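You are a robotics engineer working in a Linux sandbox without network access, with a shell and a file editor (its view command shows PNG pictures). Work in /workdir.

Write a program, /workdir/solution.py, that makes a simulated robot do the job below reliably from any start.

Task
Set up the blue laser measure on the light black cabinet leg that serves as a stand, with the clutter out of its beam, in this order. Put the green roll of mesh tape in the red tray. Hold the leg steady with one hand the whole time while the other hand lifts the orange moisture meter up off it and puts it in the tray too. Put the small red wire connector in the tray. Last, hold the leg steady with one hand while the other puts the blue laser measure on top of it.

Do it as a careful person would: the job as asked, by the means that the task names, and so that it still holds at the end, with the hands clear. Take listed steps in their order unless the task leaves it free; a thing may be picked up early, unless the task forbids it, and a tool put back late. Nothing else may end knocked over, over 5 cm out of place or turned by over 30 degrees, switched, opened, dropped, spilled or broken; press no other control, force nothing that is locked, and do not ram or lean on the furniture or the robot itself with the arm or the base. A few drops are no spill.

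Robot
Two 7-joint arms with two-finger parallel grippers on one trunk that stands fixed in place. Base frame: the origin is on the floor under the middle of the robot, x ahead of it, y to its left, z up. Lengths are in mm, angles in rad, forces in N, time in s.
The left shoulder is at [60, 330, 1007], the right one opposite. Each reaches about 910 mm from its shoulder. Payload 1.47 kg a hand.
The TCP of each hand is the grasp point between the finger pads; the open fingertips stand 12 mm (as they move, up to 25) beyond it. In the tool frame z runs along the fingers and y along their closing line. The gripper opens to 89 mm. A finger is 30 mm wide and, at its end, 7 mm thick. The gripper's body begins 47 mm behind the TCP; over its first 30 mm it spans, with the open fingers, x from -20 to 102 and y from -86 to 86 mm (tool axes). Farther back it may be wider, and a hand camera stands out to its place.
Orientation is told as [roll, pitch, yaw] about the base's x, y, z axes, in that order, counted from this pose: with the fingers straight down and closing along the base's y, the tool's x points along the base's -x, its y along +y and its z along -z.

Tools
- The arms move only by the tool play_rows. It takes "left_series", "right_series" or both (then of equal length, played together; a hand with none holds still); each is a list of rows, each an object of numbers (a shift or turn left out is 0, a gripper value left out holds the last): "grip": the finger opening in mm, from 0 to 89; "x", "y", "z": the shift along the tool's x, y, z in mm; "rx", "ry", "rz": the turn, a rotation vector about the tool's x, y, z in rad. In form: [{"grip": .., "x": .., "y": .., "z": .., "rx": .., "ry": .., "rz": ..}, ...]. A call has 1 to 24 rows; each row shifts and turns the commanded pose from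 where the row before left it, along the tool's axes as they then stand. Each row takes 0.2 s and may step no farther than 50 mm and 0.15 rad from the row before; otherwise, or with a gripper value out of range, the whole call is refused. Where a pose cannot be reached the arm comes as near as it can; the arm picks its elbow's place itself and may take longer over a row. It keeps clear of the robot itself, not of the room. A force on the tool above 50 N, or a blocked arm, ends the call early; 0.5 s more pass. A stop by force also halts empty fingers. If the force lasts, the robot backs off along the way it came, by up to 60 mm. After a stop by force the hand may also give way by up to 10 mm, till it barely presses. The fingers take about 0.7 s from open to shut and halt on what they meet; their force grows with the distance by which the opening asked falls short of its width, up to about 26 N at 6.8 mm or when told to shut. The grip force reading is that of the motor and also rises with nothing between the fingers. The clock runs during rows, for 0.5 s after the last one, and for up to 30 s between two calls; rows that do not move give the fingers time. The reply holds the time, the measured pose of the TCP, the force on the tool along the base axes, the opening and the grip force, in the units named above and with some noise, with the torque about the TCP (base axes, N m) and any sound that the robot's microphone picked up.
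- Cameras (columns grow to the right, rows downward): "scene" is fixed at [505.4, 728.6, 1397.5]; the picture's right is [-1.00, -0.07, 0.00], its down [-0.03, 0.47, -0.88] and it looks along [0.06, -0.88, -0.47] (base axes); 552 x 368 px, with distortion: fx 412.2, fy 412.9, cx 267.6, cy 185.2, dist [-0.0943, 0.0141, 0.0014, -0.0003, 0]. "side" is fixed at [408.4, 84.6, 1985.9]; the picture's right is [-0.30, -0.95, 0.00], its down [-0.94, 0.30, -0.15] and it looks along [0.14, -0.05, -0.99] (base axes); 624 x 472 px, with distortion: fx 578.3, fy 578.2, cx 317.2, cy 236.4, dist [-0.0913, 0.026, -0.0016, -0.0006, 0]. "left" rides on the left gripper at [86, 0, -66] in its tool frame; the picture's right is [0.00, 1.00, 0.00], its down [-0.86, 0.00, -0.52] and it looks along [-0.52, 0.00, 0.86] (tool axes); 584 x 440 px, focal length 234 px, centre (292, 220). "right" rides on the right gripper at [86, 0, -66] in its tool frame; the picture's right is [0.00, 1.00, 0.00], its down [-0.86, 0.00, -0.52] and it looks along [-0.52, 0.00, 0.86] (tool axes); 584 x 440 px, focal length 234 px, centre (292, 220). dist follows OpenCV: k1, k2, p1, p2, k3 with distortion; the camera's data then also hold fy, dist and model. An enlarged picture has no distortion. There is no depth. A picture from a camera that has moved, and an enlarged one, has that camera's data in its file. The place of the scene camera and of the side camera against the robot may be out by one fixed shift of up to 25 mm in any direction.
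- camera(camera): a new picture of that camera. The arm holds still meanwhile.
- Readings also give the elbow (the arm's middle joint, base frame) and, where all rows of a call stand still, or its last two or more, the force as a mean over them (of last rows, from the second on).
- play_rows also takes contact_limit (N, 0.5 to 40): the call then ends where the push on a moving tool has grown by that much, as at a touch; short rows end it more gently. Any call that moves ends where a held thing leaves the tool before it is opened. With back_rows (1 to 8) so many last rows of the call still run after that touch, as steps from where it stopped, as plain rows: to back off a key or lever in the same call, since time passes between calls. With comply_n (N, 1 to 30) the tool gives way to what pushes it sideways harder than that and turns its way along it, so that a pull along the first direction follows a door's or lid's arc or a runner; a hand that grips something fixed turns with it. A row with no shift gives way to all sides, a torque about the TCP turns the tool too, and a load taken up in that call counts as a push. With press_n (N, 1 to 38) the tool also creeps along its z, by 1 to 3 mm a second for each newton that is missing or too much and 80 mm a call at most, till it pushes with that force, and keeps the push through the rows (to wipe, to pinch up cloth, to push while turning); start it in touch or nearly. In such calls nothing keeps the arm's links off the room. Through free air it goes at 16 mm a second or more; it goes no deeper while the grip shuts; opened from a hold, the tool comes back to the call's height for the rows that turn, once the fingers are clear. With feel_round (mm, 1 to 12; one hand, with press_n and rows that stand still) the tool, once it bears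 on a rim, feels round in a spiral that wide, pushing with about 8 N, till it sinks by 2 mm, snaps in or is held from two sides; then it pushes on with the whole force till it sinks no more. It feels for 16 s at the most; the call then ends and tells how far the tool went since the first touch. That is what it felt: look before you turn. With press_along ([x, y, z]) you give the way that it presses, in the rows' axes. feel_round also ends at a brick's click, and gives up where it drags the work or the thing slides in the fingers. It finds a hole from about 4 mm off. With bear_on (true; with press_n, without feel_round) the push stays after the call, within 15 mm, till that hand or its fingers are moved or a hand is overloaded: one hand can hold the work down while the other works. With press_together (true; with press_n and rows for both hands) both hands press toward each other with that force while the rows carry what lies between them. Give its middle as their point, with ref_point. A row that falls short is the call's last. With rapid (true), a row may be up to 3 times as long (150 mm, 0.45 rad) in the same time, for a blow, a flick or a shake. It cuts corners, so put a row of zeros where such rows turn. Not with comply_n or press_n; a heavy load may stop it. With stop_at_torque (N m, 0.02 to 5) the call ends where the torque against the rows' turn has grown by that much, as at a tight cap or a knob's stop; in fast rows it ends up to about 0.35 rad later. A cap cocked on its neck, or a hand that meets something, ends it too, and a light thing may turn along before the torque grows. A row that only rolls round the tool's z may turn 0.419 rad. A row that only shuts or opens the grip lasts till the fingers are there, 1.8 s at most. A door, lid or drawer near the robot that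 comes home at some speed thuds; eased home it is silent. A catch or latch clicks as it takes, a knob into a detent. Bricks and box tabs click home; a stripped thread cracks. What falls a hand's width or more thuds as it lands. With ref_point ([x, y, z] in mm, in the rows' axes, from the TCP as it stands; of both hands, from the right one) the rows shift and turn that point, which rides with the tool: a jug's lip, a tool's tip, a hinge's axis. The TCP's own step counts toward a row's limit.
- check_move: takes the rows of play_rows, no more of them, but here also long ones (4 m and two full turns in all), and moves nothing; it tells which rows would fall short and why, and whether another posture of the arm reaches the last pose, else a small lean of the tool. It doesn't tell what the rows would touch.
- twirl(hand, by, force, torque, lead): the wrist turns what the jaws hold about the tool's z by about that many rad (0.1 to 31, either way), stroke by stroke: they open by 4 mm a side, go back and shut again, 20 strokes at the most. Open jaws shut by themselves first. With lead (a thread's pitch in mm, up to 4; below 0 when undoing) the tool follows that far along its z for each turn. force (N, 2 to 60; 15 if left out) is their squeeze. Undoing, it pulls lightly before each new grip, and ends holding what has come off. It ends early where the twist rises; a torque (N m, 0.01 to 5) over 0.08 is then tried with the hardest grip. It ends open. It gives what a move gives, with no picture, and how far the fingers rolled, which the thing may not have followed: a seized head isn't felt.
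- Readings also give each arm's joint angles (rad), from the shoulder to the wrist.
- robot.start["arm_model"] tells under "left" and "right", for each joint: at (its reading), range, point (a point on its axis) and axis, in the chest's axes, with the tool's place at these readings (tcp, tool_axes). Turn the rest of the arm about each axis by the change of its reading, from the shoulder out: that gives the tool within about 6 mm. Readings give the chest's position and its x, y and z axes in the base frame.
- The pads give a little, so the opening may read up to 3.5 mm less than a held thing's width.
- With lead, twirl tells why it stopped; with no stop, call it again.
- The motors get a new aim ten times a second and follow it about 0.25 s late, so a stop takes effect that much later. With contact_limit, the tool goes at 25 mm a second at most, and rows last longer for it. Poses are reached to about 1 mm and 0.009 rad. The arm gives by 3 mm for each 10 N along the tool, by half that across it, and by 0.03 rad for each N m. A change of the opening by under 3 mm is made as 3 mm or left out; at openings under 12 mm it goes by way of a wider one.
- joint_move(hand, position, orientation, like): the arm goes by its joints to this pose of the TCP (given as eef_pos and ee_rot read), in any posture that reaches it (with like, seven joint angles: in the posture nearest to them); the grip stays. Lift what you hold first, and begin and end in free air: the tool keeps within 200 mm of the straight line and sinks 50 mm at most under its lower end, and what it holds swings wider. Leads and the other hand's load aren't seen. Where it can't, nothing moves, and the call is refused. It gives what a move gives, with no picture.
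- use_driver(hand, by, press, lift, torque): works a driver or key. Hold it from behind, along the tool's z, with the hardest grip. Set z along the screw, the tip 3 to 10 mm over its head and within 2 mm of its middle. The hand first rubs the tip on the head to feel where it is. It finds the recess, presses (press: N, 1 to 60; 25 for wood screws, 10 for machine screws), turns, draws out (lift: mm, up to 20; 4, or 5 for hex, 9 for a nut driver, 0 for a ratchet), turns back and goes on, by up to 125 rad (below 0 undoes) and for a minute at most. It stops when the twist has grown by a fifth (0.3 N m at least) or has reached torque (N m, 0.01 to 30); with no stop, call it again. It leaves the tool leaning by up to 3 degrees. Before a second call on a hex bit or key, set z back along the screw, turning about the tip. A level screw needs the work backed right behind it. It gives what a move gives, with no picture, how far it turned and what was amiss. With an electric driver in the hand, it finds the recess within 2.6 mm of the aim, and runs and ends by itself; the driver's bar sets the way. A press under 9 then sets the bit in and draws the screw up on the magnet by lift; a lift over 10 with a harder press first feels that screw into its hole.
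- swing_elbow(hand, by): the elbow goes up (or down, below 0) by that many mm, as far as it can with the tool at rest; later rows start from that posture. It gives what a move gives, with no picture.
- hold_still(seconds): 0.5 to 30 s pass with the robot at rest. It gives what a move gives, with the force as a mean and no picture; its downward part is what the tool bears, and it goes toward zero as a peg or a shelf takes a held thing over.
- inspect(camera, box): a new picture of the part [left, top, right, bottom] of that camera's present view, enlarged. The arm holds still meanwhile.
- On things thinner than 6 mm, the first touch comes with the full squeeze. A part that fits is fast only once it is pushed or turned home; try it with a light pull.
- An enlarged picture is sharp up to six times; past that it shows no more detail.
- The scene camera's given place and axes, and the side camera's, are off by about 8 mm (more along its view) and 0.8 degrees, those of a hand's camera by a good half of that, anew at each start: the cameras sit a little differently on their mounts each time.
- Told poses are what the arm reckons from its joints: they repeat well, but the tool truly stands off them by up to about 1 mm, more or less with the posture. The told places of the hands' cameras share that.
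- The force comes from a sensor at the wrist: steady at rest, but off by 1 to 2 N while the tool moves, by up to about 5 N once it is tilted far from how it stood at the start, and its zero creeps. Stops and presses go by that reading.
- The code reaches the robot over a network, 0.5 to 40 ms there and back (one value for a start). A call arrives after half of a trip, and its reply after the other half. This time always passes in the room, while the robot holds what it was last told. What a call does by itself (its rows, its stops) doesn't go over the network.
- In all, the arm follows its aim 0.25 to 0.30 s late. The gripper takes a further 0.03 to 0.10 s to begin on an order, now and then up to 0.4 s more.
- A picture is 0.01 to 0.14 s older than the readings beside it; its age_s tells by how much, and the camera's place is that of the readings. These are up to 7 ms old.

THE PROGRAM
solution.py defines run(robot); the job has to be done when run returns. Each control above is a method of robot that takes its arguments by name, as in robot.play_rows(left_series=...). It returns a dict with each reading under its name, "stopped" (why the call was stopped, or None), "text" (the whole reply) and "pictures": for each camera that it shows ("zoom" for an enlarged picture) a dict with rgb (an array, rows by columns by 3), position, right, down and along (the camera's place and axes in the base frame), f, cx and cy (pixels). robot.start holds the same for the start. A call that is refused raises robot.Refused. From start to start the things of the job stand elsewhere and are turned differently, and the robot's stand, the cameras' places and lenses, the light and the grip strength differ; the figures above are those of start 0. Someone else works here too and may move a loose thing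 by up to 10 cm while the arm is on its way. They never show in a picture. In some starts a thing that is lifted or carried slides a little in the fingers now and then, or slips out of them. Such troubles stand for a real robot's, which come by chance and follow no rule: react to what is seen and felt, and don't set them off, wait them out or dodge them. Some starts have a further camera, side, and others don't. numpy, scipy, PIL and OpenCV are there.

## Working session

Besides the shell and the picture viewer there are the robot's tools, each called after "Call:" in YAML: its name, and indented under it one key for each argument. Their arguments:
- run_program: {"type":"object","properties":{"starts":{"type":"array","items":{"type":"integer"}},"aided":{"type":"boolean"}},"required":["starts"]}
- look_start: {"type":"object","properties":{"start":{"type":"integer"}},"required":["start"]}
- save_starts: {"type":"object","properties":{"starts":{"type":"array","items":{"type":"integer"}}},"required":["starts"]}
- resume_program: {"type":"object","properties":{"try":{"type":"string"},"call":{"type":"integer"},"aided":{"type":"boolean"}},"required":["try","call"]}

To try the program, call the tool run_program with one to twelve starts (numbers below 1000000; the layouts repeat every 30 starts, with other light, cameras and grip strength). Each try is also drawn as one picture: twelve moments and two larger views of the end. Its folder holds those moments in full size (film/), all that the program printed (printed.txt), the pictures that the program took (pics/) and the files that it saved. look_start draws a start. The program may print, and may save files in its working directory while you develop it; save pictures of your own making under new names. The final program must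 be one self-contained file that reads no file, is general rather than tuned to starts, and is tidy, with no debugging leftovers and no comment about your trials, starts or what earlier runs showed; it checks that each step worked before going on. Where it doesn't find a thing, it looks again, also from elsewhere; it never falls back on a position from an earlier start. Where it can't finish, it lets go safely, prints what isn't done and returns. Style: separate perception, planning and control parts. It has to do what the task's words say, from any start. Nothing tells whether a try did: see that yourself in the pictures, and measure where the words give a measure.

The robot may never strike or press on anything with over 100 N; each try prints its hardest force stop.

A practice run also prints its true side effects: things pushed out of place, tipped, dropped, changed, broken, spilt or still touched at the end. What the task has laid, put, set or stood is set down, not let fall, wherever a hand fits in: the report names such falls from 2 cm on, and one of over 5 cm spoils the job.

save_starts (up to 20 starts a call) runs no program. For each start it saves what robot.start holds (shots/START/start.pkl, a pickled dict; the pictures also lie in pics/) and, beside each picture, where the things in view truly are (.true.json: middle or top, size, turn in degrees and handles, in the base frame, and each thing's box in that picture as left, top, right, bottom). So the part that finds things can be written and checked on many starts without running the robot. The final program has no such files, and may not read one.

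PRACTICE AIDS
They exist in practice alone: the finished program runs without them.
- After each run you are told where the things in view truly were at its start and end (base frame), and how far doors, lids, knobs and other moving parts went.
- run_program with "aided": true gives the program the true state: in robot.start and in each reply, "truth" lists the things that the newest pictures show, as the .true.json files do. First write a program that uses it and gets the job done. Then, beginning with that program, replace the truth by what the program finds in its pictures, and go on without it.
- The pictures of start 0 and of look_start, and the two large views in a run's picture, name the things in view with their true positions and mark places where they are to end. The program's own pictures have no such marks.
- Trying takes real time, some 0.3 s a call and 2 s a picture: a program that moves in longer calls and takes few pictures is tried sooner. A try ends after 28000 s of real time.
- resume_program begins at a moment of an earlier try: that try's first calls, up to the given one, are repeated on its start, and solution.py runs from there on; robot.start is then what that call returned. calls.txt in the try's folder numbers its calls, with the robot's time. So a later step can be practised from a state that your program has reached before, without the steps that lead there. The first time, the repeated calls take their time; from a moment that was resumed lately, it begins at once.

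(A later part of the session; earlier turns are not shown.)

```bash
cd /workdir; sed -n 1,470p src/d_plan.py
```

```text
# Clearances are measured up to this much; hands keep this much more from each other.
AMPLE = 25.0
BETWEEN_ARMS = 6.0
CLUTTER_HEIGHT = 10.0


class Room:
    """What is known to stand where: bench, things, flat clutter, arms' joints and openings.

    headroom is kept free under what hangs overhead; mishaps counts the grasps that went wrong.
    """

    def __init__(self, arms):
        self.arms = arms
        self.bench = None
        self.clutter = None
        self.poses = {}
        self.stances = {}
        self.headroom = 0.0
        self.mishaps = Counter()

    def imagined(self, poses=(), stances=()):
        """A copy in which arms or things stand elsewhere (things also nowhere, with None)."""
        room = copy.copy(self)
        room.poses = {thing: pose for thing, pose in {**self.poses, **dict(poses)}.items()
                      if pose is not None}
        room.stances = {**self.stances, **dict(stances)}
        return room

    def lowered(self, headroom):
        room = self.imagined()
        room.headroom = headroom
        return room

    def body(self, hand, model=hand_bulk):
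        """Balls round an arm and its hand as they stand."""
        arm, (joints, gap) = self.arms[hand], self.stances[hand]
        return np.vstack([arm.balls(joints[None])[0], placed(arm.tool(joints), model(round(gap)))])

    def over_bench(self, points, margin=0.0):
        local = carry(invert(self.bench), points)
        return np.maximum(from_span(local[..., 0], FIXTURES["bench"][0]),
                          from_span(local[..., 1], FIXTURES["bench"][1])) < -margin

    def from_fixtures(self, groups):
        """For each group of balls, its distance from the fixed parts of the workplace."""
        local = np.concatenate([carry(invert(self.bench), groups[..., :3]), groups[..., 3:]], -1)
        low, high = bounds(local)
        least = np.full(len(groups), AMPLE)
        for box in np.array(list(FIXTURES.values()), float):
            box[2, 0] -= self.headroom
            near = np.all((low < box[:, 1] + AMPLE) & (high > box[:, 0] - AMPLE), axis=1)
            if near.any():
                distances = (from_box(local[near], *box) - local[near, :, 3]).min(axis=1)
                least[near] = np.minimum(least[near], distances)
        return least

    def from_things(self, groups):
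        """For each group of balls, its distance from the things."""
        least = np.full(groups.shape[:2], AMPLE)
        spans = list(zip(*bounds(groups.reshape(-1, 4))))
        for thing, pose in self.poses.items():
            if from_box(pose[:3, 3], *spans) > thing.radius + AMPLE:
                continue
            near = length(groups[..., :3] - pose[:3, 3]) - groups[..., 3] < thing.radius + AMPLE
            close = groups[near]
            if len(close):
                distances = thing.distance(carry(invert(pose), close[:, :3])) - close[:, 3]
                least[near] = np.minimum(least[near], distances)
        above = groups[..., 2] - groups[..., 3] - BENCH_TOP - CLUTTER_HEIGHT
        low = above < AMPLE
        if self.clutter is not None and low.any():
            beside = self.clutter.query(groups[low][:, :2], distance_upper_bound=100)[0]
            least[low] = np.minimum(least[low], np.maximum(beside - 3 - groups[low][:, 3], above[low]))
        return least.min(axis=1)


def from_balls(groups, others, farthest=60.0):
    """For each ball of an array, its distance from the nearest of some others, up to a limit."""
    flat = groups.reshape(-1, 4)
    spans = np.full(len(flat), farthest)
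    low, high = bounds(flat)
    others = others[from_box(others, *zip(low, high)) - others[:, 3] < farthest]
    if len(others):
        near = from_box(flat, *zip(*bounds(others))) - flat[:, 3] < farthest
        gaps = (cdist(others[:, :3], flat[near, :3]) - others[:, 3:]).min(axis=0) - flat[near, 3]
        spans[near] = np.minimum(gaps, farthest)
    return spans.reshape(groups.shape[:-1])


def tight(clearance, wanted):
    """A cost that is 0 with the wanted clearance and 1 with none."""
    return np.maximum(0, 1 - clearance / wanted) ** 2


def eased(clearances, poses):
    """Clearances along a way, with what is lacking at its start forgiven for the first 60 mm."""
    covered = np.r_[0, np.cumsum(apart(poses[1:], poses[:-1])[0])]
    return clearances + max(0, 1.5 - clearances[0]) * np.clip(2 - covered / 30, 0, 1)


def cheapest(options):
    return min(filter(None, options), key=lambda option: option.cost, default=None)


def by_cost(options):
    return sorted(options, key=lambda option: option.cost)


class Workspace:
    """The room as one arm meets it, with the other arm standing in it."""

    def __init__(self, room, hand):
        self.room, self.hand, self.arm = room, hand, room.arms[hand]
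        self.joints, self.gap = room.stances[hand]
        column = room.arms[other(hand)].column()
        self.coarse = np.vstack([column, room.body(other(hand))])
        self.fine = np.vstack([column, room.body(other(hand), hand_balls)])

    def imagined(self, poses):
        return Workspace(self.room.imagined(poses), self.hand)

    def inward(self, point):
        """The level direction from a point toward the shoulder."""
        return unit((self.arm.shoulder - point) * [1, 1, 0])

    def from_other_arm(self, groups):
        least = from_balls(groups, self.coarse)
        close = least < AMPLE
        if close.any():
            least[close] = from_balls(groups[close], self.fine)
        return least.min(axis=1) - BETWEEN_ARMS

    def from_all(self, groups):
        return np.minimum.reduce([self.room.from_fixtures(groups), self.room.from_things(groups),
                                  self.from_other_arm(groups)])

    def load_clearance(self, thing, poses):
        return self.from_all(placed(poses, balls(thing.skin)))

    def hand_clearance(self, tools, gap):
        """How far the hand keeps from everything; the detailed model is used only where needed."""
        least = self.from_all(placed(tools, hand_bulk(round(gap))))
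        doubtful = np.flatnonzero(least < 16)
        for stride in (11, 1) if len(doubtful) > 30 else (1,):
            if len(doubtful):
                least[doubtful] = self.from_all(placed(tools[doubtful], hand_balls(round(gap))[::stride]))
                doubtful = doubtful[least[doubtful] > -1]
        return least

    def arm_clearance(self, joints, gap):
        """How far the arm keeps from everything, and its hand from its own upper arm."""
        limbs = self.arm.balls(joints)
        hand = placed(self.arm.tool(joints), hand_bulk(round(gap)))
        tip = np.concatenate([limbs[:, -2:], hand], axis=1)
        spans = length(tip[:, :, None, :3] - limbs[:, None, :5, :3])
        upper = (spans - tip[:, :, None, 3] - limbs[:, None, :5, 3]).min(axis=(1, 2))
        return np.minimum.reduce([self.from_all(limbs) - 4, upper - 10,
                                  from_balls(tip, self.arm.column()).min(axis=1) - 10])

    def clearance(self, joints, gap):
        return np.minimum(self.hand_clearance(self.arm.tool(joints), gap),
                          self.arm_clearance(joints, gap))

    def postures(self, tools, gap, leans=(0.0,)):
        """For each tool pose the best joint vector and its cost, which is inf if there is none."""
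        best, costs = np.zeros((len(tools), 7)), np.full(len(tools), np.inf)
        near = np.flatnonzero(self.arm.in_range(tools))
        for lean in leans if len(near) else ():
            joints, reached = self.arm.reach(tools[near], lean)
            if reached.any():
                index, joints = near[reached], joints[reached]
                clearance = self.arm_clearance(joints, gap)
                cost = self.arm.strain(joints) + tight(clearance, 20) + 0.1 * abs(lean)
                better = (clearance > 1) & (cost < costs[index])
                best[index[better]], costs[index[better]] = joints[better], cost[better]
        return best, costs

    def sweep(self, joints, waypoints, gap):
        """Follow straight ways through the waypoints in thought; None if the arm can't.

        The result has the joints and the tool poses on the way, and the least clearance.
        """
        poses = subdivided([self.arm.tool(joints)] + waypoints, 30, 0.15)
        if not self.arm.in_range(poses[1:]).all():
            return None
        tools = subdivided([poses[0]] + waypoints, 8, 0.06)
        clearance = eased(self.hand_clearance(tools, gap), tools).min()
        path = self.arm.follow(joints, poses) if clearance > 0 else None
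        if path is None:
            return None
        clearance = min(clearance, eased(self.arm_clearance(path, gap), poses).min())
        return SimpleNamespace(path=path, tools=tools, waypoints=waypoints, clearance=clearance)


# ---- Ways of an empty hand -----------------------------------------------------------

def home_joints(arm, hand):
    """The arm drawn in and turned to its own side."""
    side = turn(z=0.9 if hand == "left" else -0.9)
    return arm.reach((shift(*arm.shoulder) @ side @ aimed((260, 0, 50), 0))[None])[0][0]


@functools.lru_cache(maxsize=None)
def transit_joints(arm):
    """Compact postures all round the shoulder, which serve as stops on a way."""
    forms = ((230, 50, 0), (300, 25, 0.15), (400, 50, 0.6), (520, 65, 0.95))
    tools = [shift(*arm.shoulder) @ turn(z=azimuth) @ aimed((radius, 0, height), 0, tilt)
             for azimuth in np.arange(-1.5, 1.6, 0.3) for radius, height, tilt in forms]
    joints, reached = arm.reach(np.array(tools))
    return joints[reached]


def plan_travel(space, start, end, gap):
    """Joint vectors that lead an empty hand from start to end through free air, or None."""
    arm = space.arm
    ends = np.array([start, end])
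    tools = arm.tool(ends)
    slack = np.minimum(space.clearance(ends, gap) - 1.5, 12)

    def free(a, b):
        line = np.linspace(a, b, int(np.abs(b - a).max() / 0.035) + 2)
        places = arm.tool(line)[:, :3, 3]
        needed = np.minimum(12, (slack + 0.08 * length(places[:, None] - tools[:, :3, 3])).min(1))
        straight = np.linspace(places[0], places[-1], len(line))
        return (length(places - straight).max() < 170
                and places[:, 2].min() > min(places[0, 2], places[-1, 2]) - 35
                and np.all(space.clearance(line, gap) > needed))

    if free(start, end):
        return [end]
    wishes = [(blend(*tools, share), (0, 60), (0, 60), (0.25, 0.5, 0.75)) for share in (0.25, 0.5, 0.75)]
    wishes += [(tools[k], (0, 80, 180), (-30, 0, 50, 110), (k, 0.25 + 0.5 * k)) for k in (0, 1)]
    wishes += [(tools[k] @ shift(z=-way), (0,), (0,), (k,)) for k in (0, 1) for way in (60, 130)]
    goals, seeds = map(np.array, zip(*[
        (shift(*(way * space.inward(tool[:3, 3]) + rise * UP)) @ tool, start + share * (end - start))
        for tool, *spans in wishes for way, rise, share in itertools.product(*spans)]))
    solved, reached = arm.solve(goals, seeds)
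    stops = np.vstack([transit_joints(arm), solved[reached]])
    stops = np.vstack([ends, stops[space.clearance(stops, gap) > 12]])
    spans = length((stops[:, None] - stops) * [1, 1, 0.7, 0.7, 0.4, 0.5, 0.2]) ** 1.3 + 0.4
    checked = set()
    for _ in range(600):
        total, before = dijkstra(spans, indices=1, return_predecessors=True)
        if not np.isfinite(total[0]):
            break
        route = [0]
        while route[-1] != 1:
            route.append(before[route[-1]])
        for a, b in zip(route, route[1:]):
            if (a, b) not in checked and not free(stops[a], stops[b]):
                spans[a, b] = spans[b, a] = 0
                break
            checked.add((a, b))
        else:
            return list(stops[route[1:]])
    return None


def ways_out(tool, distance):
    """Lists of waypoints by which a hand may leave a place."""
    back = -tool[:3, 2]
    level = unit((back if abs(back[2]) < 0.99 else -tool[:3, 0]) * [1, 1, 0])
    ways = [[distance * back], [30 * UP, 30 * UP + (distance - 30) * back],
            [0.5 * distance * back, 0.5 * distance * (back + level)],
            [45 * UP, 45 * UP + (distance - 45) * level],
            [distance * (0.95 * level + 0.3 * UP)], [distance * level],
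            [distance * (0.85 * back + 0.3 * UP)], [45 * back, 45 * back + 40 * UP],
            [0.6 * distance * back]]
    return [[shift(*step) @ tool for step in way] for way in ways]


def plan_way_out(space, joints, gap, distance):
    """The roomiest way of an empty hand back out of where it is; None if none is free."""
    found = []
    for rank, way in enumerate(ways_out(space.arm.tool(joints), distance)):
        result = space.sweep(joints, way, gap)
        if result is not None and result.clearance > 0.5:
            end = space.clearance(result.path[-1:], gap)[0]
            result.cost = 0.05 * rank + 0.5 * tight(result.clearance, 6) + tight(end, 15)
            found.append(result)
            if cheapest(found).cost < 0.05 * (rank + 3):
                break
    return cheapest(found)


def plan_escape(space, trail):
    """Of the trail by which a hand came and its ways out, the least crowded one."""
    tool = space.arm.tool(space.joints)

    def crowding(way):
        tools = subdivided([tool] + way, 8, 0.06)
        return (tight(space.hand_clearance(tools, space.gap), 6).sum()
                + 10 * np.sum(~space.arm.in_range(tools)))

    return min([trail] * bool(trail) + ways_out(tool, 60), key=crowding)


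def plan_way_in(space, joints, gap, distance):
    """A way out, taken in reverse, whose outer end the arm can get to from where it stands.

    Where there is room, that end lies higher than the things, in case one of them is moved.
    """
    way = plan_way_out(space, joints, gap, distance)
    if way is None:
        return None
    rise = LEG_TOP - bounds(placed(way.waypoints[-1], hand_balls(round(gap))))[0][2]
    higher = rise > 25 and space.sweep(
        joints, way.waypoints + [shift(z=rise) @ way.waypoints[-1]], gap)
    if higher and higher.clearance > way.clearance - 0.5:
        higher.cost = way.cost
        if plan_travel(space, space.joints, higher.path[-1], gap):
            return higher
    return way if plan_travel(space, space.joints, way.path[-1], gap) else None


def plan_views(space, point):
    """Joint vectors from which the hand's camera has a point in clear view, best first."""
    radial = heading(point - space.arm.shoulder)
    sight = HAND_CAMERA[:3, :3] @ [0, -0.12, 1.0]
    sides, tilts, distances = corners(np.radians([0, -30, 30, -60, 60, -90, 90]),
                                      np.radians([20, 35, 50, 65]), (230, 300, 380)).T
    tools = np.array([aimed(point, radial + side, tilt) @ shift(*-(HAND_CAMERA[:3, 3] + far * sight))
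                      for side, tilt, far in zip(sides, tilts, distances)])
    joints, strain = space.postures(tools, OPEN)
    costs = strain + 0.1 * np.abs(sides) + (tilts - 0.5) ** 2 + distances / 300
    usable = np.isfinite(strain) & (space.hand_clearance(tools, OPEN) > 15)
    return by_cost(SimpleNamespace(joints=joints[k], azimuth=radial + sides[k], cost=costs[k])
                   for k in np.flatnonzero(usable))


# ---- Grasps --------------------------------------------------------------------------

def pad_points(gap):
    return corners(np.linspace(-13.5, 13.5, 10), (0,), fingertip(gap) - 2 - np.arange(1.5, 39, 3))


def pinch(tilt, depth, width):
    """The tool pose whose pads reach this deep below the origin, centred on it.

    Also gives how far the sunk part of the pads spreads to either side.
    """
    pad = carry(aimed((0, 0, 0), 0, tilt), pad_points(width))
    level = pad[:, 2].min() - 1.5 + depth
    sunk = pad[pad[:, 2] < level, 0]
    middle, spread = (sunk.max() + sunk.min()) / 2, np.ptp(sunk) / 2 + 1.5
    return aimed((-middle, 0, -level), 0, tilt), spread


def grasp_of(kind, tool, held, width, cost):
    """Grasps of one kind hold a thing alike; held is its pose in the tool frame."""
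    return SimpleNamespace(kind=kind, tool=tool, held=held, width=round(width), cost=cost)


def device_grasps(thing, pose):
    """Pinches across a device that spare its keys, from above or slanting along it.

    A skew one turns the device square as it closes.
    """
    attitude = np.round(resting_attitude(thing, pose))
    _, width, height = np.abs(attitude[:3, :3] @ thing.size)
    jaws = corners(np.linspace(-18, 18, 7), (-width / 2 - 3, width / 2 + 3),
                   fingertip(width) + np.arange(3, -45, -6))
    for end, tilt, back, deep in itertools.product(
            (0, np.pi), np.radians([0, 12, 24, 34, 43, 52, 60]), (-22, 0, 14, 28, 40, 50), (0, 1)):
        seat = invert(attitude) @ turn(z=end) @ shift(-back, 0, height / 2)
        grip, _ = pinch(tilt, 24 if deep else 17 + 3 * (tilt > 0.5), width)
        pad = carry(seat @ grip, pad_points(width))
        touching = np.all(np.abs(pad) < thing.size / 2 - 3, axis=1)
        if touching.sum() >= 20 and thing.distance(carry(seat @ grip, jaws)).min() > 2.5:
            cost = 0.3 * tilt ** 2 + (pad[touching, 0].mean() / 55) ** 2 + 18 / touching.sum()
            for skew in (0, -0.25, 0.25) if back > 20 else (0,):
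                yield grasp_of((end, tilt, back, deep), pose @ seat @ turn(z=skew) @ grip,
                               invert(seat @ grip), width, cost + 5 * abs(skew))


def tape_grasps(thing, pose):
    """Pinches of the roll's wall, with one finger in the hole."""
    inner, outer = TAPE_RADII
    for side, tilt, depth in itertools.product(
            (-1, 1), np.radians([0, 12, 24, 32, 40, 52]), (22, 30, 38)):
        grip, spread = pinch(tilt, depth, 45)
        if spread < 25:
            wall = np.sqrt(inner ** 2 - spread ** 2)
            grip = shift(0, side * (outer + wall) / 2, thing.size[2] / 2) @ grip
            for azimuth in np.radians(np.arange(0, 360, 15)):
                yield grasp_of((side, tilt, depth), pose @ turn(z=azimuth) @ grip, invert(grip),
                               outer - wall, 2.5 * tilt ** 2 + 15 / depth)


def connector_grasps(thing, pose):
    """Pinches across the connector, upright or lying."""
    lying = abs(pose[2, 2]) < 0.7
    azimuths = (heading(pose[:, 2]) + np.radians([-20, 0, 20, 160, 180, 200]) if lying
                else np.radians(np.arange(0, 360, 20)))
    top = thing.size[0 if lying else 2] / 2
    for tilt, spare in itertools.product(np.radians([0, 15, 30, 42, 52]), (5.5, 9)):
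        grip = shift(z=top) @ pinch(tilt, 2 * top - spare, 17)[0]
        for azimuth in azimuths:
            tool = shift(*pose[:3, 3]) @ turn(z=azimuth) @ grip
            cost = tilt ** 2 + 8 / (2 * top - spare) + lying * abs(tool[:3, 1] @ pose[:3, 2])
            yield grasp_of((tilt, spare, lying * azimuth), tool,
                           invert(tool) @ pose if lying else invert(grip), 18, cost)


GRASPS = {TAPE: tape_grasps, METER: device_grasps, LASER: device_grasps,
          CONNECTOR: connector_grasps}


def plan_grasps(space, thing):
    """Grasps of a thing where it lies that the hand can take, cheapest first."""
    grasps = list(GRASPS[thing](thing, space.room.poses[thing]))
    tools, widths = np.array([g.tool for g in grasps]), np.array([g.width for g in grasps])
    near = space.arm.in_range(tools)
    openings, fits = np.zeros(len(tools)), np.full(len(tools), np.inf)
    around = space.imagined({thing: None})
    for width in np.unique(widths[near]):
        index = np.flatnonzero(near & (widths == width))
        shut = around.hand_clearance(tools[index], width)
        for spare in (28, 20, 12):
            clearance = space.hand_clearance(tools[index], width + spare)
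            fit = np.where((clearance > 2) & (shut > 1.5), tight(clearance, 7) + 4 / spare, np.inf)
            better = fit < fits[index]
            openings[index[better]], fits[index[better]] = width + spare, fit[better]
    index = np.flatnonzero(np.isfinite(fits))
    joints, strain = space.postures(tools[index], OPEN, leans=(0.0, -0.7, 0.7))
    for n, k in enumerate(index):
        grasps[k].hand, grasps[k].joints, grasps[k].opening = space.hand, joints[n], openings[k]
        grasps[k].cost += fits[k] + strain[n] + space.room.mishaps[space.hand, grasps[k].kind]
    return by_cost(grasps[k] for k in index[np.isfinite(strain)])


LEG_WIDTH = 37.0
LEG_OPENING = 78.0


def plan_holds(space):
    """Grasps of the leg's column from the side, near the fingertips; a few for each azimuth."""
    x, y, _ = space.room.poses[LEG][:3, 3]
    azimuths, slopes, heights = corners(np.radians(np.arange(0, 360, 8)),
                                        np.radians([11, 15, 19, 22, 25, 28, 32]), (30, 36, 42, 48)).T
    tools = np.array([aimed((x, y, BENCH_TOP + height), azimuth, np.pi / 2 - slope) @ shift(z=-13)
                      for azimuth, slope, height in zip(azimuths, slopes, heights)])
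    index = np.flatnonzero(space.arm.in_range(tools))
    if not len(index):
        return []
    clearance = np.minimum(space.hand_clearance(tools[index], LEG_OPENING),
                           space.hand_clearance(tools[index], LEG_WIDTH + 16))
    index, clearance = index[clearance > 3], clearance[clearance > 3]
    joints, strain = space.postures(tools[index], LEG_WIDTH, leans=(0.0, -0.6, 0.6, -1.2, 1.2))
    costs = strain + tight(clearance, 8) + 4 * slopes[index] ** 2 + (heights[index] - 30) / 80
    holds = by_cost(SimpleNamespace(hand=space.hand, tool=tools[k], joints=joints[n],
                                    width=LEG_WIDTH, opening=LEG_OPENING, kind=azimuths[k],
                                    cost=costs[n] + space.room.mishaps[space.hand, azimuths[k]])
                    for n, k in enumerate(index) if np.isfinite(costs[n]))
    return thinned(holds, lambda hold: hold.kind, 3)


def thinned(options, key, count):
    """The first few options for each value of a key."""
    seen = Counter()
    return [option for option in options
            if seen.update([key(option)]) or seen[key(option)] <= count]


# ---- Places to set things down: stacks of poses, and their costs ---------------------

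def spun(poses, costs, degrees):
```

```bash
cd /workdir; sed -n 470,870p src/d_plan.py
```

```text
def spun(poses, costs, degrees):
    """Each pose turned all round about its own upright."""
    turned = [pose_of(pose[:3, 3], (turn(z=yaw) @ pose)[:3, :3])
              for pose in poses for yaw in np.radians(np.arange(0, 360, degrees))]
    return np.array(turned).reshape(-1, 4, 4), np.repeat(costs, 360 // degrees)


def tray_targets(room, thing, attitude, ends=(-1, 1)):
    """Poses on the tray's free floor; the tape goes to an end, to leave room for the rest."""
    tray = room.poses[TRAY]
    yaws = (0,) if thing.round else np.radians([0, 82, 90, 98, 180, 262, 270, 278, 45, 135, 225, 315])
    if thing is TAPE:
        places = corners(np.outer(ends, (41, 45)).ravel(), (0, -5, 5), (0,))
    else:
        places = corners(np.arange(-108, 109, 3 if thing is METER else 6), np.arange(-66, 67, 6), (0,))
    poses = np.array([tray @ turn(z=yaw) @ attitude for yaw in yaws] * len(places))
    poses[:, :3, 3] = np.repeat(carry(tray, places), len(yaws), axis=0)
    poses[:, 2, 3] = thing.standing(0, 0, TRAY_FLOOR, 0, attitude)[2, 3]
    skins = placed(shift(z=12) @ poses, balls(thing.skin))
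    inside = from_box(carry(invert(tray), skins[..., :3]), *TRAY_INSIDE).max(axis=1) < -2.5
    poses, skins = poses[inside], skins[inside]
    clearance = room.imagined({thing: None}).from_things(skins)
    costs = tight(clearance, 10 if thing is not CONNECTOR else AMPLE)
    if thing is TAPE:
        costs += (45 - np.abs(carry(invert(tray), poses[:, :3, 3])[:, 0])) / 8
    index = np.flatnonzero(clearance > 2.5)
    index = index[np.argsort(costs[index], kind="stable")]
    if thing is CONNECTOR:
        index = thinned(index, lambda k: tuple(np.round(poses[k, :2, 3] / 25)), 1)[:24]
    poses, costs = poses[index[:160]], costs[index[:160]]
    return spun(poses, costs, 20) if thing.round else (poses, costs)


def leg_targets(room, thing, attitude):
    """Poses on top of the leg; none for a thing that would not be upright."""
    x, y, _ = room.poses[LEG][:3, 3]
    count = int(attitude is UPRIGHT)
    return spun([thing.standing(x, y, LEG_TOP)] * count, np.zeros(count), 10)


def sparing(hold, thing, targets):
    """The targets at which a thing leaves the steadying hand its way out."""
    poses, costs = targets
    swept = placed(hold.way_out.tools, hand_balls(round(hold.opening))).reshape(-1, 4)
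    clearance = np.array([np.min(thing.distance(carry(invert(pose), swept[:, :3])) - swept[:, 3])
                          for pose in poses])
    return poses[clearance > 0.4], (costs + tight(clearance, 15))[clearance > 0.4]


def bench_targets(space, thing, attitude=None):
    """Poses on the free bench; the more easy grasps the hand has there, the cheaper."""
    room = space.room
    pose = room.poses[thing]
    present = resting_attitude(thing, pose)
    flat = thing.standing(0, 0, BENCH_TOP, heading((pose @ invert(present))[:, 0]),
                          present if attitude is None else attitude)
    offsets = corners(*[np.arange(-420, 421, 15 if thing is TAPE else 30)] * 2, (0,))
    places = (pose[:3, 3] + offsets @ room.bench[:3, :3].T) * [1, 1, 0] + flat[:3, 3]
    places = places[room.over_bench(places, 0.8 * thing.radius)
                    & (length(places - space.arm.shoulder) < 920)]
    if not len(places):
        return np.zeros((0, 4, 4)), np.zeros(0)
    poses = np.array([pose_of(place, flat[:3, :3]) for place in places])
    poses, _ = spun(poses, places[:, 0], 360 if thing.round else 20)
    grasps = [g for g in GRASPS[thing](thing, flat) if g.cost < 3.5]
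    grasps = grasps[::len(grasps) // 150 + 1]
    stretch = space.arm.stretch(poses[:, None] @ invert(flat) @ np.array([g.tool for g in grasps]))
    ease = np.exp(-np.array([g.cost for g in grasps]) - np.maximum(abs(stretch - 500) / 45 - 2, 0))
    ease = np.mean(ease * (stretch < Arm.LONGEST_STRETCH - 8), axis=1)
    clearance = room.imagined({thing: None}).from_things(placed(poses, balls(thing.skin[::2], 35)))
    costs = (-np.log(ease + 1e-9) + 1.5 * tight(clearance + 35, 60)
             + length((poses - pose)[:, :2, 3]) / 170)
    index = np.flatnonzero((ease > 0) & (clearance + 35 > 6))
    return poses[index], costs[index] - costs[index].min(initial=10)


def pitched(poses, tools, angle):
    """Poses turned about the tools' closing lines, by an angle that makes the tools steeper."""
    spins = Rotation.from_rotvec(tools[:, :3, 1] * -angle).as_matrix()
    result = poses.copy()
    result[:, :3, :3] = spins @ poses[:, :3, :3]
    return result


def lowered_skin(thing, pose):
    """Balls round a thing and where it is just before it is lowered, in its own frame."""
    return balls(np.vstack([thing.skin[::2], thing.skin[1::2] + 16 * pose[2, :3]]))


def plan_releases(space, thing, held, width, targets, now, thorough=False):
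    """Tool poses that put a held thing on one of the targets, cheapest first.

    Where the hand doesn't fit in all the way, it lets go a few mm short, or with one end of
    the thing down first.
    """
    poses, costs = targets
    index = np.argsort(costs, kind="stable")
    releases = []
    easings = [(0, 0), (5, 0), (0, 0.1), (10, 0), (0, 0.18), (14, 0), (0, 0.25)]
    for short, pitch in easings + [(7, 0.15), (18, 0)] * thorough:
        if not len(index) or len(releases) > (40 if thorough else 8):
            break
        if pitch and (thing is TAPE or poses[0, 2, 3] > LEG_TOP):
            continue
        ends = pitched(poses[index], poses[index] @ invert(held), pitch)
        falls = thing.foot(poses[index]) - thing.foot(ends) + short
        ends[:, 2, 3] += falls
        tools = ends @ invert(held)
        kept = np.flatnonzero(space.arm.in_range(tools))[:450]
        beside = space.from_other_arm(placed(ends[kept], lowered_skin(thing, ends[0])))
        clearance = np.minimum(space.hand_clearance(tools[kept], width + 8), beside - 1 + 3 * thorough)
        kept, clearance, beside = (values[clearance > 1.5 - thorough]
                                   for values in (kept, clearance, beside))
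        cost = (costs[index[kept]] + falls[kept] / 6 + 1.5 * tight(clearance, 8)
                + 2 * tight(beside, AMPLE) + 0.1 * apart(tools[kept], now)[1])
        order = np.argsort(cost)[:100]
        _, strain = space.postures(tools[kept[order]], width)
        releases += [SimpleNamespace(tool=tools[kept[k]], target=poses[index[kept[k]]],
                                     short=short, cost=cost[k] + strain[n])
                     for n, k in enumerate(order) if np.isfinite(strain[n])]
        index = np.delete(index, kept)
    return by_cost(releases)


# ---- Moving a thing ------------------------------------------------------------------

def plan_lift(space, joints, thing, held, width):
    """The way of a grasped thing up off its place.

    It goes inward too where the arm is stretched, it tips up where the arm has no room
    above, and it first slides out where something hangs over the thing.
    """
    tool = space.arm.tool(joints)
    inward, front = space.inward(tool[:3, 3]), -space.room.bench[:3, 1]
    ways = [[12 * UP], [12 * UP + 12 * inward], [2 * UP + 2 * inward, 10 * UP + 30 * inward]]
    ways += [[1.5 * UP, 1.5 * UP + way * front, 12 * UP + (way + 4) * front] for way in (14, 28, 42)]
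    for way, pitch in [(way, 0) for way in ways] + [(way, -0.07) for way in ways[:2]]:
        start = pitched((tool @ held)[None], tool[None], pitch)[0] @ invert(held)
        result = space.sweep(joints, [shift(*step) @ start for step in way], width)
        if result is not None and result.clearance > 0:
            load = space.load_clearance(thing, result.tools @ held)
            above = placed(shift(z=25) @ result.tools[-1:] @ held, balls(thing.skin))
            if (load.min() > min(load[0], 0) - 2 and load[-1] > min(load[0] + 2, 5)
                    and space.room.from_fixtures(above)[0] > 8):
                result.slides = len(way) > 2
                return result
    return None


def plan_carry(space, joints, thing, held, width, release, thorough):
    """A low way of a held thing to a point over its target, and from there down."""
    tool = space.arm.tool(joints)
    foot, goal_foot = thing.foot(tool @ held), thing.foot(release.tool @ held)
    drops = np.arange(14, 170, 4.0)
    skins = placed(np.array([shift(z=z) for z in drops]) @ release.tool @ held, balls(thing.skin))
    barred = np.minimum(space.from_other_arm(skins) + 3 * thorough,
                        space.room.from_fixtures(skins)) < 1.5
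    if barred[0]:
        return None
    clear = space.from_all(skins[:np.argmax(np.r_[barred, True])])
    needed = np.clip(clear[:12].max() - 1.5, 2 - 4 * thorough, 8)
    lowest = goal_foot + drops[np.argmax(clear > min(1.3 * needed, clear.max() - 0.1))]
    heights = np.array([22, 74, 86, 114, 145] + [67, 100, 108, 128] * thorough)
    levels = np.unique(np.clip(BENCH_TOP + heights + 8 * (thing is TAPE), lowest,
                               goal_foot + drops[len(clear) - 1]))
    overs = np.array([shift(z=level - goal_foot) @ release.tool for level in levels])
    levels = levels[np.isfinite(space.postures(overs, width)[1])]
    inward = space.inward((tool[:3, 3] + release.tool[:3, 3]) / 2)
    first = space.load_clearance(thing, (tool @ held)[None])[0]
    found = []
    ways = list(itertools.product(levels, (0, 40), (0, 90, -90), (0.5,), (0, 1)))
    if thorough:
        ways += list(itertools.product(levels, (0, 80), (0, 50, 140), (0.25, 0.75), (-1, 1)))
    for level, drawn, aside, share, early in ways:
        start = shift(*(max(level - foot, 0) * UP + drawn * inward)) @ tool
        over = shift(z=level - goal_foot) @ release.tool
        halfway = shift(*(aside * inward)) @ blend(start, over, share)
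        if early:
            halfway[2, 3] = (max if early > 0 else min)(start[2, 3], over[2, 3])
        waypoints = [start, halfway, over]
        load = space.load_clearance(thing, subdivided([tool] + waypoints, 15, 0.15) @ held)
        if (load.min() < min(needed, first - 1.5)
                or not space.room.over_bench((halfway @ held)[None, :3, 3], 20)[0]):
            continue
        result = space.sweep(joints, waypoints + [release.tool], width)
        if result is None or result.clearance < 0.5:
            continue
        over_steps = len(subdivided([tool] + waypoints, 8, 0.06))
        passing = space.hand_clearance(result.tools[3:over_steps], width).min()
        result.cost = (tight(passing, 12) + 0.5 * tight(result.clearance, 6)
                       + 0.3 * tight(load.min(), 12) + (abs(aside) + drawn + level - BENCH_TOP) / 400
                       + 0.3 * space.arm.strain(result.path).max())
        found.append(result)
        if passing > 8 or len(found) == 4:
            break
    return cheapest(found)


def plan_delivery(space, joints, thing, held, width, targets, tries, thorough=False):
    """How to bring a held thing onto a target and get the hand out; None if there's no way."""
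    tried = []
    now = space.arm.tool(joints)
    for release in plan_releases(space, thing, held, width, targets, now, thorough):
        if any(np.all(np.less(apart(release.tool, tool), (25, 0.3))) for tool in tried):
            continue
        if len(tried) == tries:
            break
        tried.append(release.tool)
        release.carry = plan_carry(space, joints, thing, held, width, release, thorough)
        if release.carry is None:
            continue
        after = space.imagined({thing: release.target})
        for spare in (22, 14, 8):
            release.opening = width + spare
            release.way_out = plan_way_out(after, release.carry.path[-1], release.opening, 70)
            if release.way_out is not None and (spare == 8 or release.way_out.clearance > 2.5):
                release.cost += release.carry.cost + release.way_out.cost
                return release
    return None


def plan_options(space, thing, targets, enough):
    """Grasps from which a target can be reached, each with its releases, cheapest first."""
    bare = space.imagined({thing: None})
    options, known = [], {}
    grasps = [grasp for grasp in (plan_grasps(space, thing) if len(targets[0]) else ())
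              if (targets[0][0] @ invert(grasp.held))[2, 2] < -0.35]
    for grasp in thinned(grasps, lambda grasp: grasp.kind, 3)[:110]:
        if sum(option.cost < grasp.cost + 1.2 for option in options) >= enough:
            break
        if grasp.kind not in known:
            known[grasp.kind] = plan_releases(bare, thing, grasp.held, grasp.width, targets,
                                              grasp.tool)
        releases = known[grasp.kind]
        if releases:
            options.append(SimpleNamespace(grasp=grasp, releases=releases,
                                           cost=grasp.cost + releases[0].cost))
    return by_cost(options)


def plan_move(space, thing, grasp, targets):
    """The whole way of a thing in this grasp: in, up, over, down and out; None if there's none."""
    bare = space.imagined({thing: None})
    way_in = plan_way_in(space, grasp.joints, grasp.opening, 90)
    lift = way_in and plan_lift(bare, grasp.joints, thing, grasp.held, grasp.width)
    delivery = lift and plan_delivery(bare, lift.path[-1], thing, grasp.held, grasp.width,
                                      targets, tries=3)
    return delivery and SimpleNamespace(grasp=grasp, way_in=way_in, lift=lift, delivery=delivery,
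                                        hold=None, target=delivery.target,
                                        cost=grasp.cost + way_in.cost + delivery.cost)


def first_few(plans, count, tries):
    """The cheapest of the first plans that work out."""
    return cheapest(itertools.islice(filter(None, itertools.islice(plans, tries)), count))


def plan_alone(space, thing, targets):
    """A move of a thing to a target by one hand, the other arm staying as it is."""
    return first_few((plan_move(space, thing, option.grasp, targets)
                      for option in plan_options(space, thing, targets, 14)), 2, 14)


def pair_up(space, thing, options, holds):
    """Pairs of a grasp and a hold of the leg that leave each other room, cheapest first."""
    cases = [(option.grasp, release) for option in options for release in option.releases[:30]]
    costs = np.array([grasp.cost + release.cost for grasp, release in cases])

    def room_needed(grasp, release, model):
        return np.vstack([placed(grasp.tool, model(round(grasp.opening))),
                          placed(release.tool, model(round(grasp.width + 14))),
                          placed(release.target, lowered_skin(thing, release.target)[::2])])

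    coarse = np.array([room_needed(grasp, release, hand_bulk) for grasp, release in cases])
    pairs = []
    for hold in holds:
        beside = Workspace(space.room.imagined(stances={hold.hand: (hold.joints, hold.width)}),
                           space.hand)
        hopes = from_balls(coarse, beside.coarse).min(axis=1) + 8 - BETWEEN_ARMS
        index = np.argsort(costs + 2.5 * tight(hopes, 30))[:40]
        index = index[hopes[index] > -8]
        if len(index):
            spare = beside.from_other_arm(np.array([room_needed(*cases[k], hand_balls) for k in index]))
            pairs += [SimpleNamespace(grasp=cases[k][0], hold=hold, space=beside, spare=gap,
                                      cost=costs[k] + hold.cost + 2.5 * tight(gap, 30))
                      for k, gap in zip(index, spare) if gap > 3]
    pairs = thinned(by_cost(pairs), lambda pair: (pair.grasp.kind, pair.hold.kind), 1)
    return thinned(thinned(pairs, lambda pair: pair.grasp.kind, 2), lambda pair: pair.hold.kind, 5)


def plan_steadied(space, thing, targets):
    """A move of a thing by one hand, together with a hold of the leg by the other."""
    holder = Workspace(space.room, other(space.hand))

    def worked_out(pair):
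        hold = copy.copy(pair.hold)
        hold.way_in = plan_way_in(holder, hold.joints, hold.opening, 90)
        if hold.way_in is None or hold.way_in.clearance < 2:
            return None
        plan = plan_move(pair.space, thing, pair.grasp, targets)
        hold.way_out = plan and plan_way_out(holder.imagined({thing: plan.target}), hold.joints,
                                             hold.opening, 80)
        if hold.way_out is None or hold.way_out.clearance < 2:
            return None
        plan.hold = hold
        plan.spare = pair.spare  #DEV
        plan.cost += hold.cost + hold.way_out.cost + 2.5 * tight(pair.spare, 30)
        return plan

    options = plan_options(space, thing, targets, 40)
    holds = options and plan_holds(holder)
    return first_few(map(worked_out, pair_up(space, thing, options, holds)), 2, 16) if holds else None


def plan_drag(space, thing, targets):
    """A slide of a thing over the bench, under the shut fingertips; None if there's none."""
    pose = space.room.poses[thing]
    poses, costs = targets
    distances, angles = apart(poses, pose)
    index = np.flatnonzero((angles < 0.01) & (distances > 10) & (distances < 300))
    if thing.bare is None or pose[2, 2] < 0.997 or thing.foot(pose) > BENCH_TOP + 2 or not len(index):
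        return None
    tools, effort = [], []
    for point, tilt, side in itertools.product(
            carry(pose, thing.bare), np.radians([25, 38, 48, 56, 62, 67]), np.radians([0, -15, 15])):
        tools.append(aimed(point, heading(point - space.arm.shoulder) + side, tilt)
                     @ shift(15, 0, 1 - fingertip(0)))
        effort.append(0.3 * tilt ** 2 + abs(side) + length((point - space.arm.shoulder)[:2]) / 300)
    tools = shift(z=8) @ np.array(tools)
    joints, strain = space.postures(tools, 0)
    effort = np.where(space.hand_clearance(tools, 0) > 6, effort + strain, np.inf)
    bare = space.imagined({thing: None})
    for k in np.argsort(effort)[:6]:
        way_in = np.isfinite(effort[k]) and plan_way_in(space, joints[k], 0, 60)
        for n in index[np.argsort(costs[index])][:25] if way_in else ():
            slide = shift(*(poses[n] - pose)[:2, 3])
            passing = bare.room.from_things(
                placed(subdivided([pose, slide @ pose], 8, 1), balls(thing.skin)))
            if passing.min() < min(passing[0] - 1, 12 if thing is not TAPE else 6):
                continue
            way = bare.sweep(joints[k], [shift(z=-8) @ slide @ tools[k]], 0)
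            way_out = way and way.clearance > 3 and plan_way_out(bare, way.path[-1], 0, 60)
            if way_out:
                touch = SimpleNamespace(hand=space.hand, tool=tools[k], opening=0)
                return SimpleNamespace(touch=touch, way_in=way_in, slide=slide, way_out=way_out,
                                       target=slide @ pose, cost=costs[n] + strain[k] + 1)
    return None


def relocations(space, planner, thing, targets):
    """Plans that take a thing to one of the targets, each to another part of the bench."""
    poses, costs = targets
    while len(poses) and (plan := planner(space, thing, (poses, costs))):
        distances, angles = apart(poses, plan.target)
        near = (distances < 45) & ((angles < 0.4) | thing.round)
        plan.targets = poses[near], distances[near] / 30 + 2 * angles[near] * (not thing.round)
        plan.cost += planner is plan_alone
        yield plan
        others = distances > np.where(angles < 0.5, 70, 45)
        poses, costs = poses[others], costs[others]


def plan_relocation(room, thing, hands, plan_step, fair):
    """A drag or a move on the bench after which plan_step(room) succeeds best.

    If none does that, the one that leaves the thing handiest.
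    """
    sources = []
    for worker in HANDS:
        targets = bench_targets(Workspace(room, worker), thing)
        sources += [relocations(Workspace(room, hand), planner, thing, targets)
                    for hand, planner in itertools.product(hands, (plan_drag, plan_alone))]
    plans = []
    for rank, batch in enumerate(itertools.islice(itertools.zip_longest(*sources), 7)):
        for plan in filter(None, batch):
            plan.then = plan_step(room.imagined({thing: plan.target}))
            plan.cost += plan.then.cost if plan.then else 20
            plans.append(plan)
        if any(plan.then and plan.then.cost < fair + rank for plan in plans):
            break
    return cheapest(plans)


def plan_righting(room, thing, hands):
    """A move that stands a fallen device on an end, or lays it upright from there."""
    on_end = abs(room.poses[thing][2, 0]) > 0.7
    plans = []
    for hand, attitude in itertools.product(hands, [UPRIGHT] if on_end else ON_END):
        space = Workspace(room, hand)
        found = relocations(space, plan_alone, thing, bench_targets(space, thing, attitude))
        plans.append(next((plan for plan in itertools.islice(found, 4) if on_end or plan_righting(
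            room.imagined({thing: plan.target}), thing, hands)), None))
    return cheapest(plans)
```

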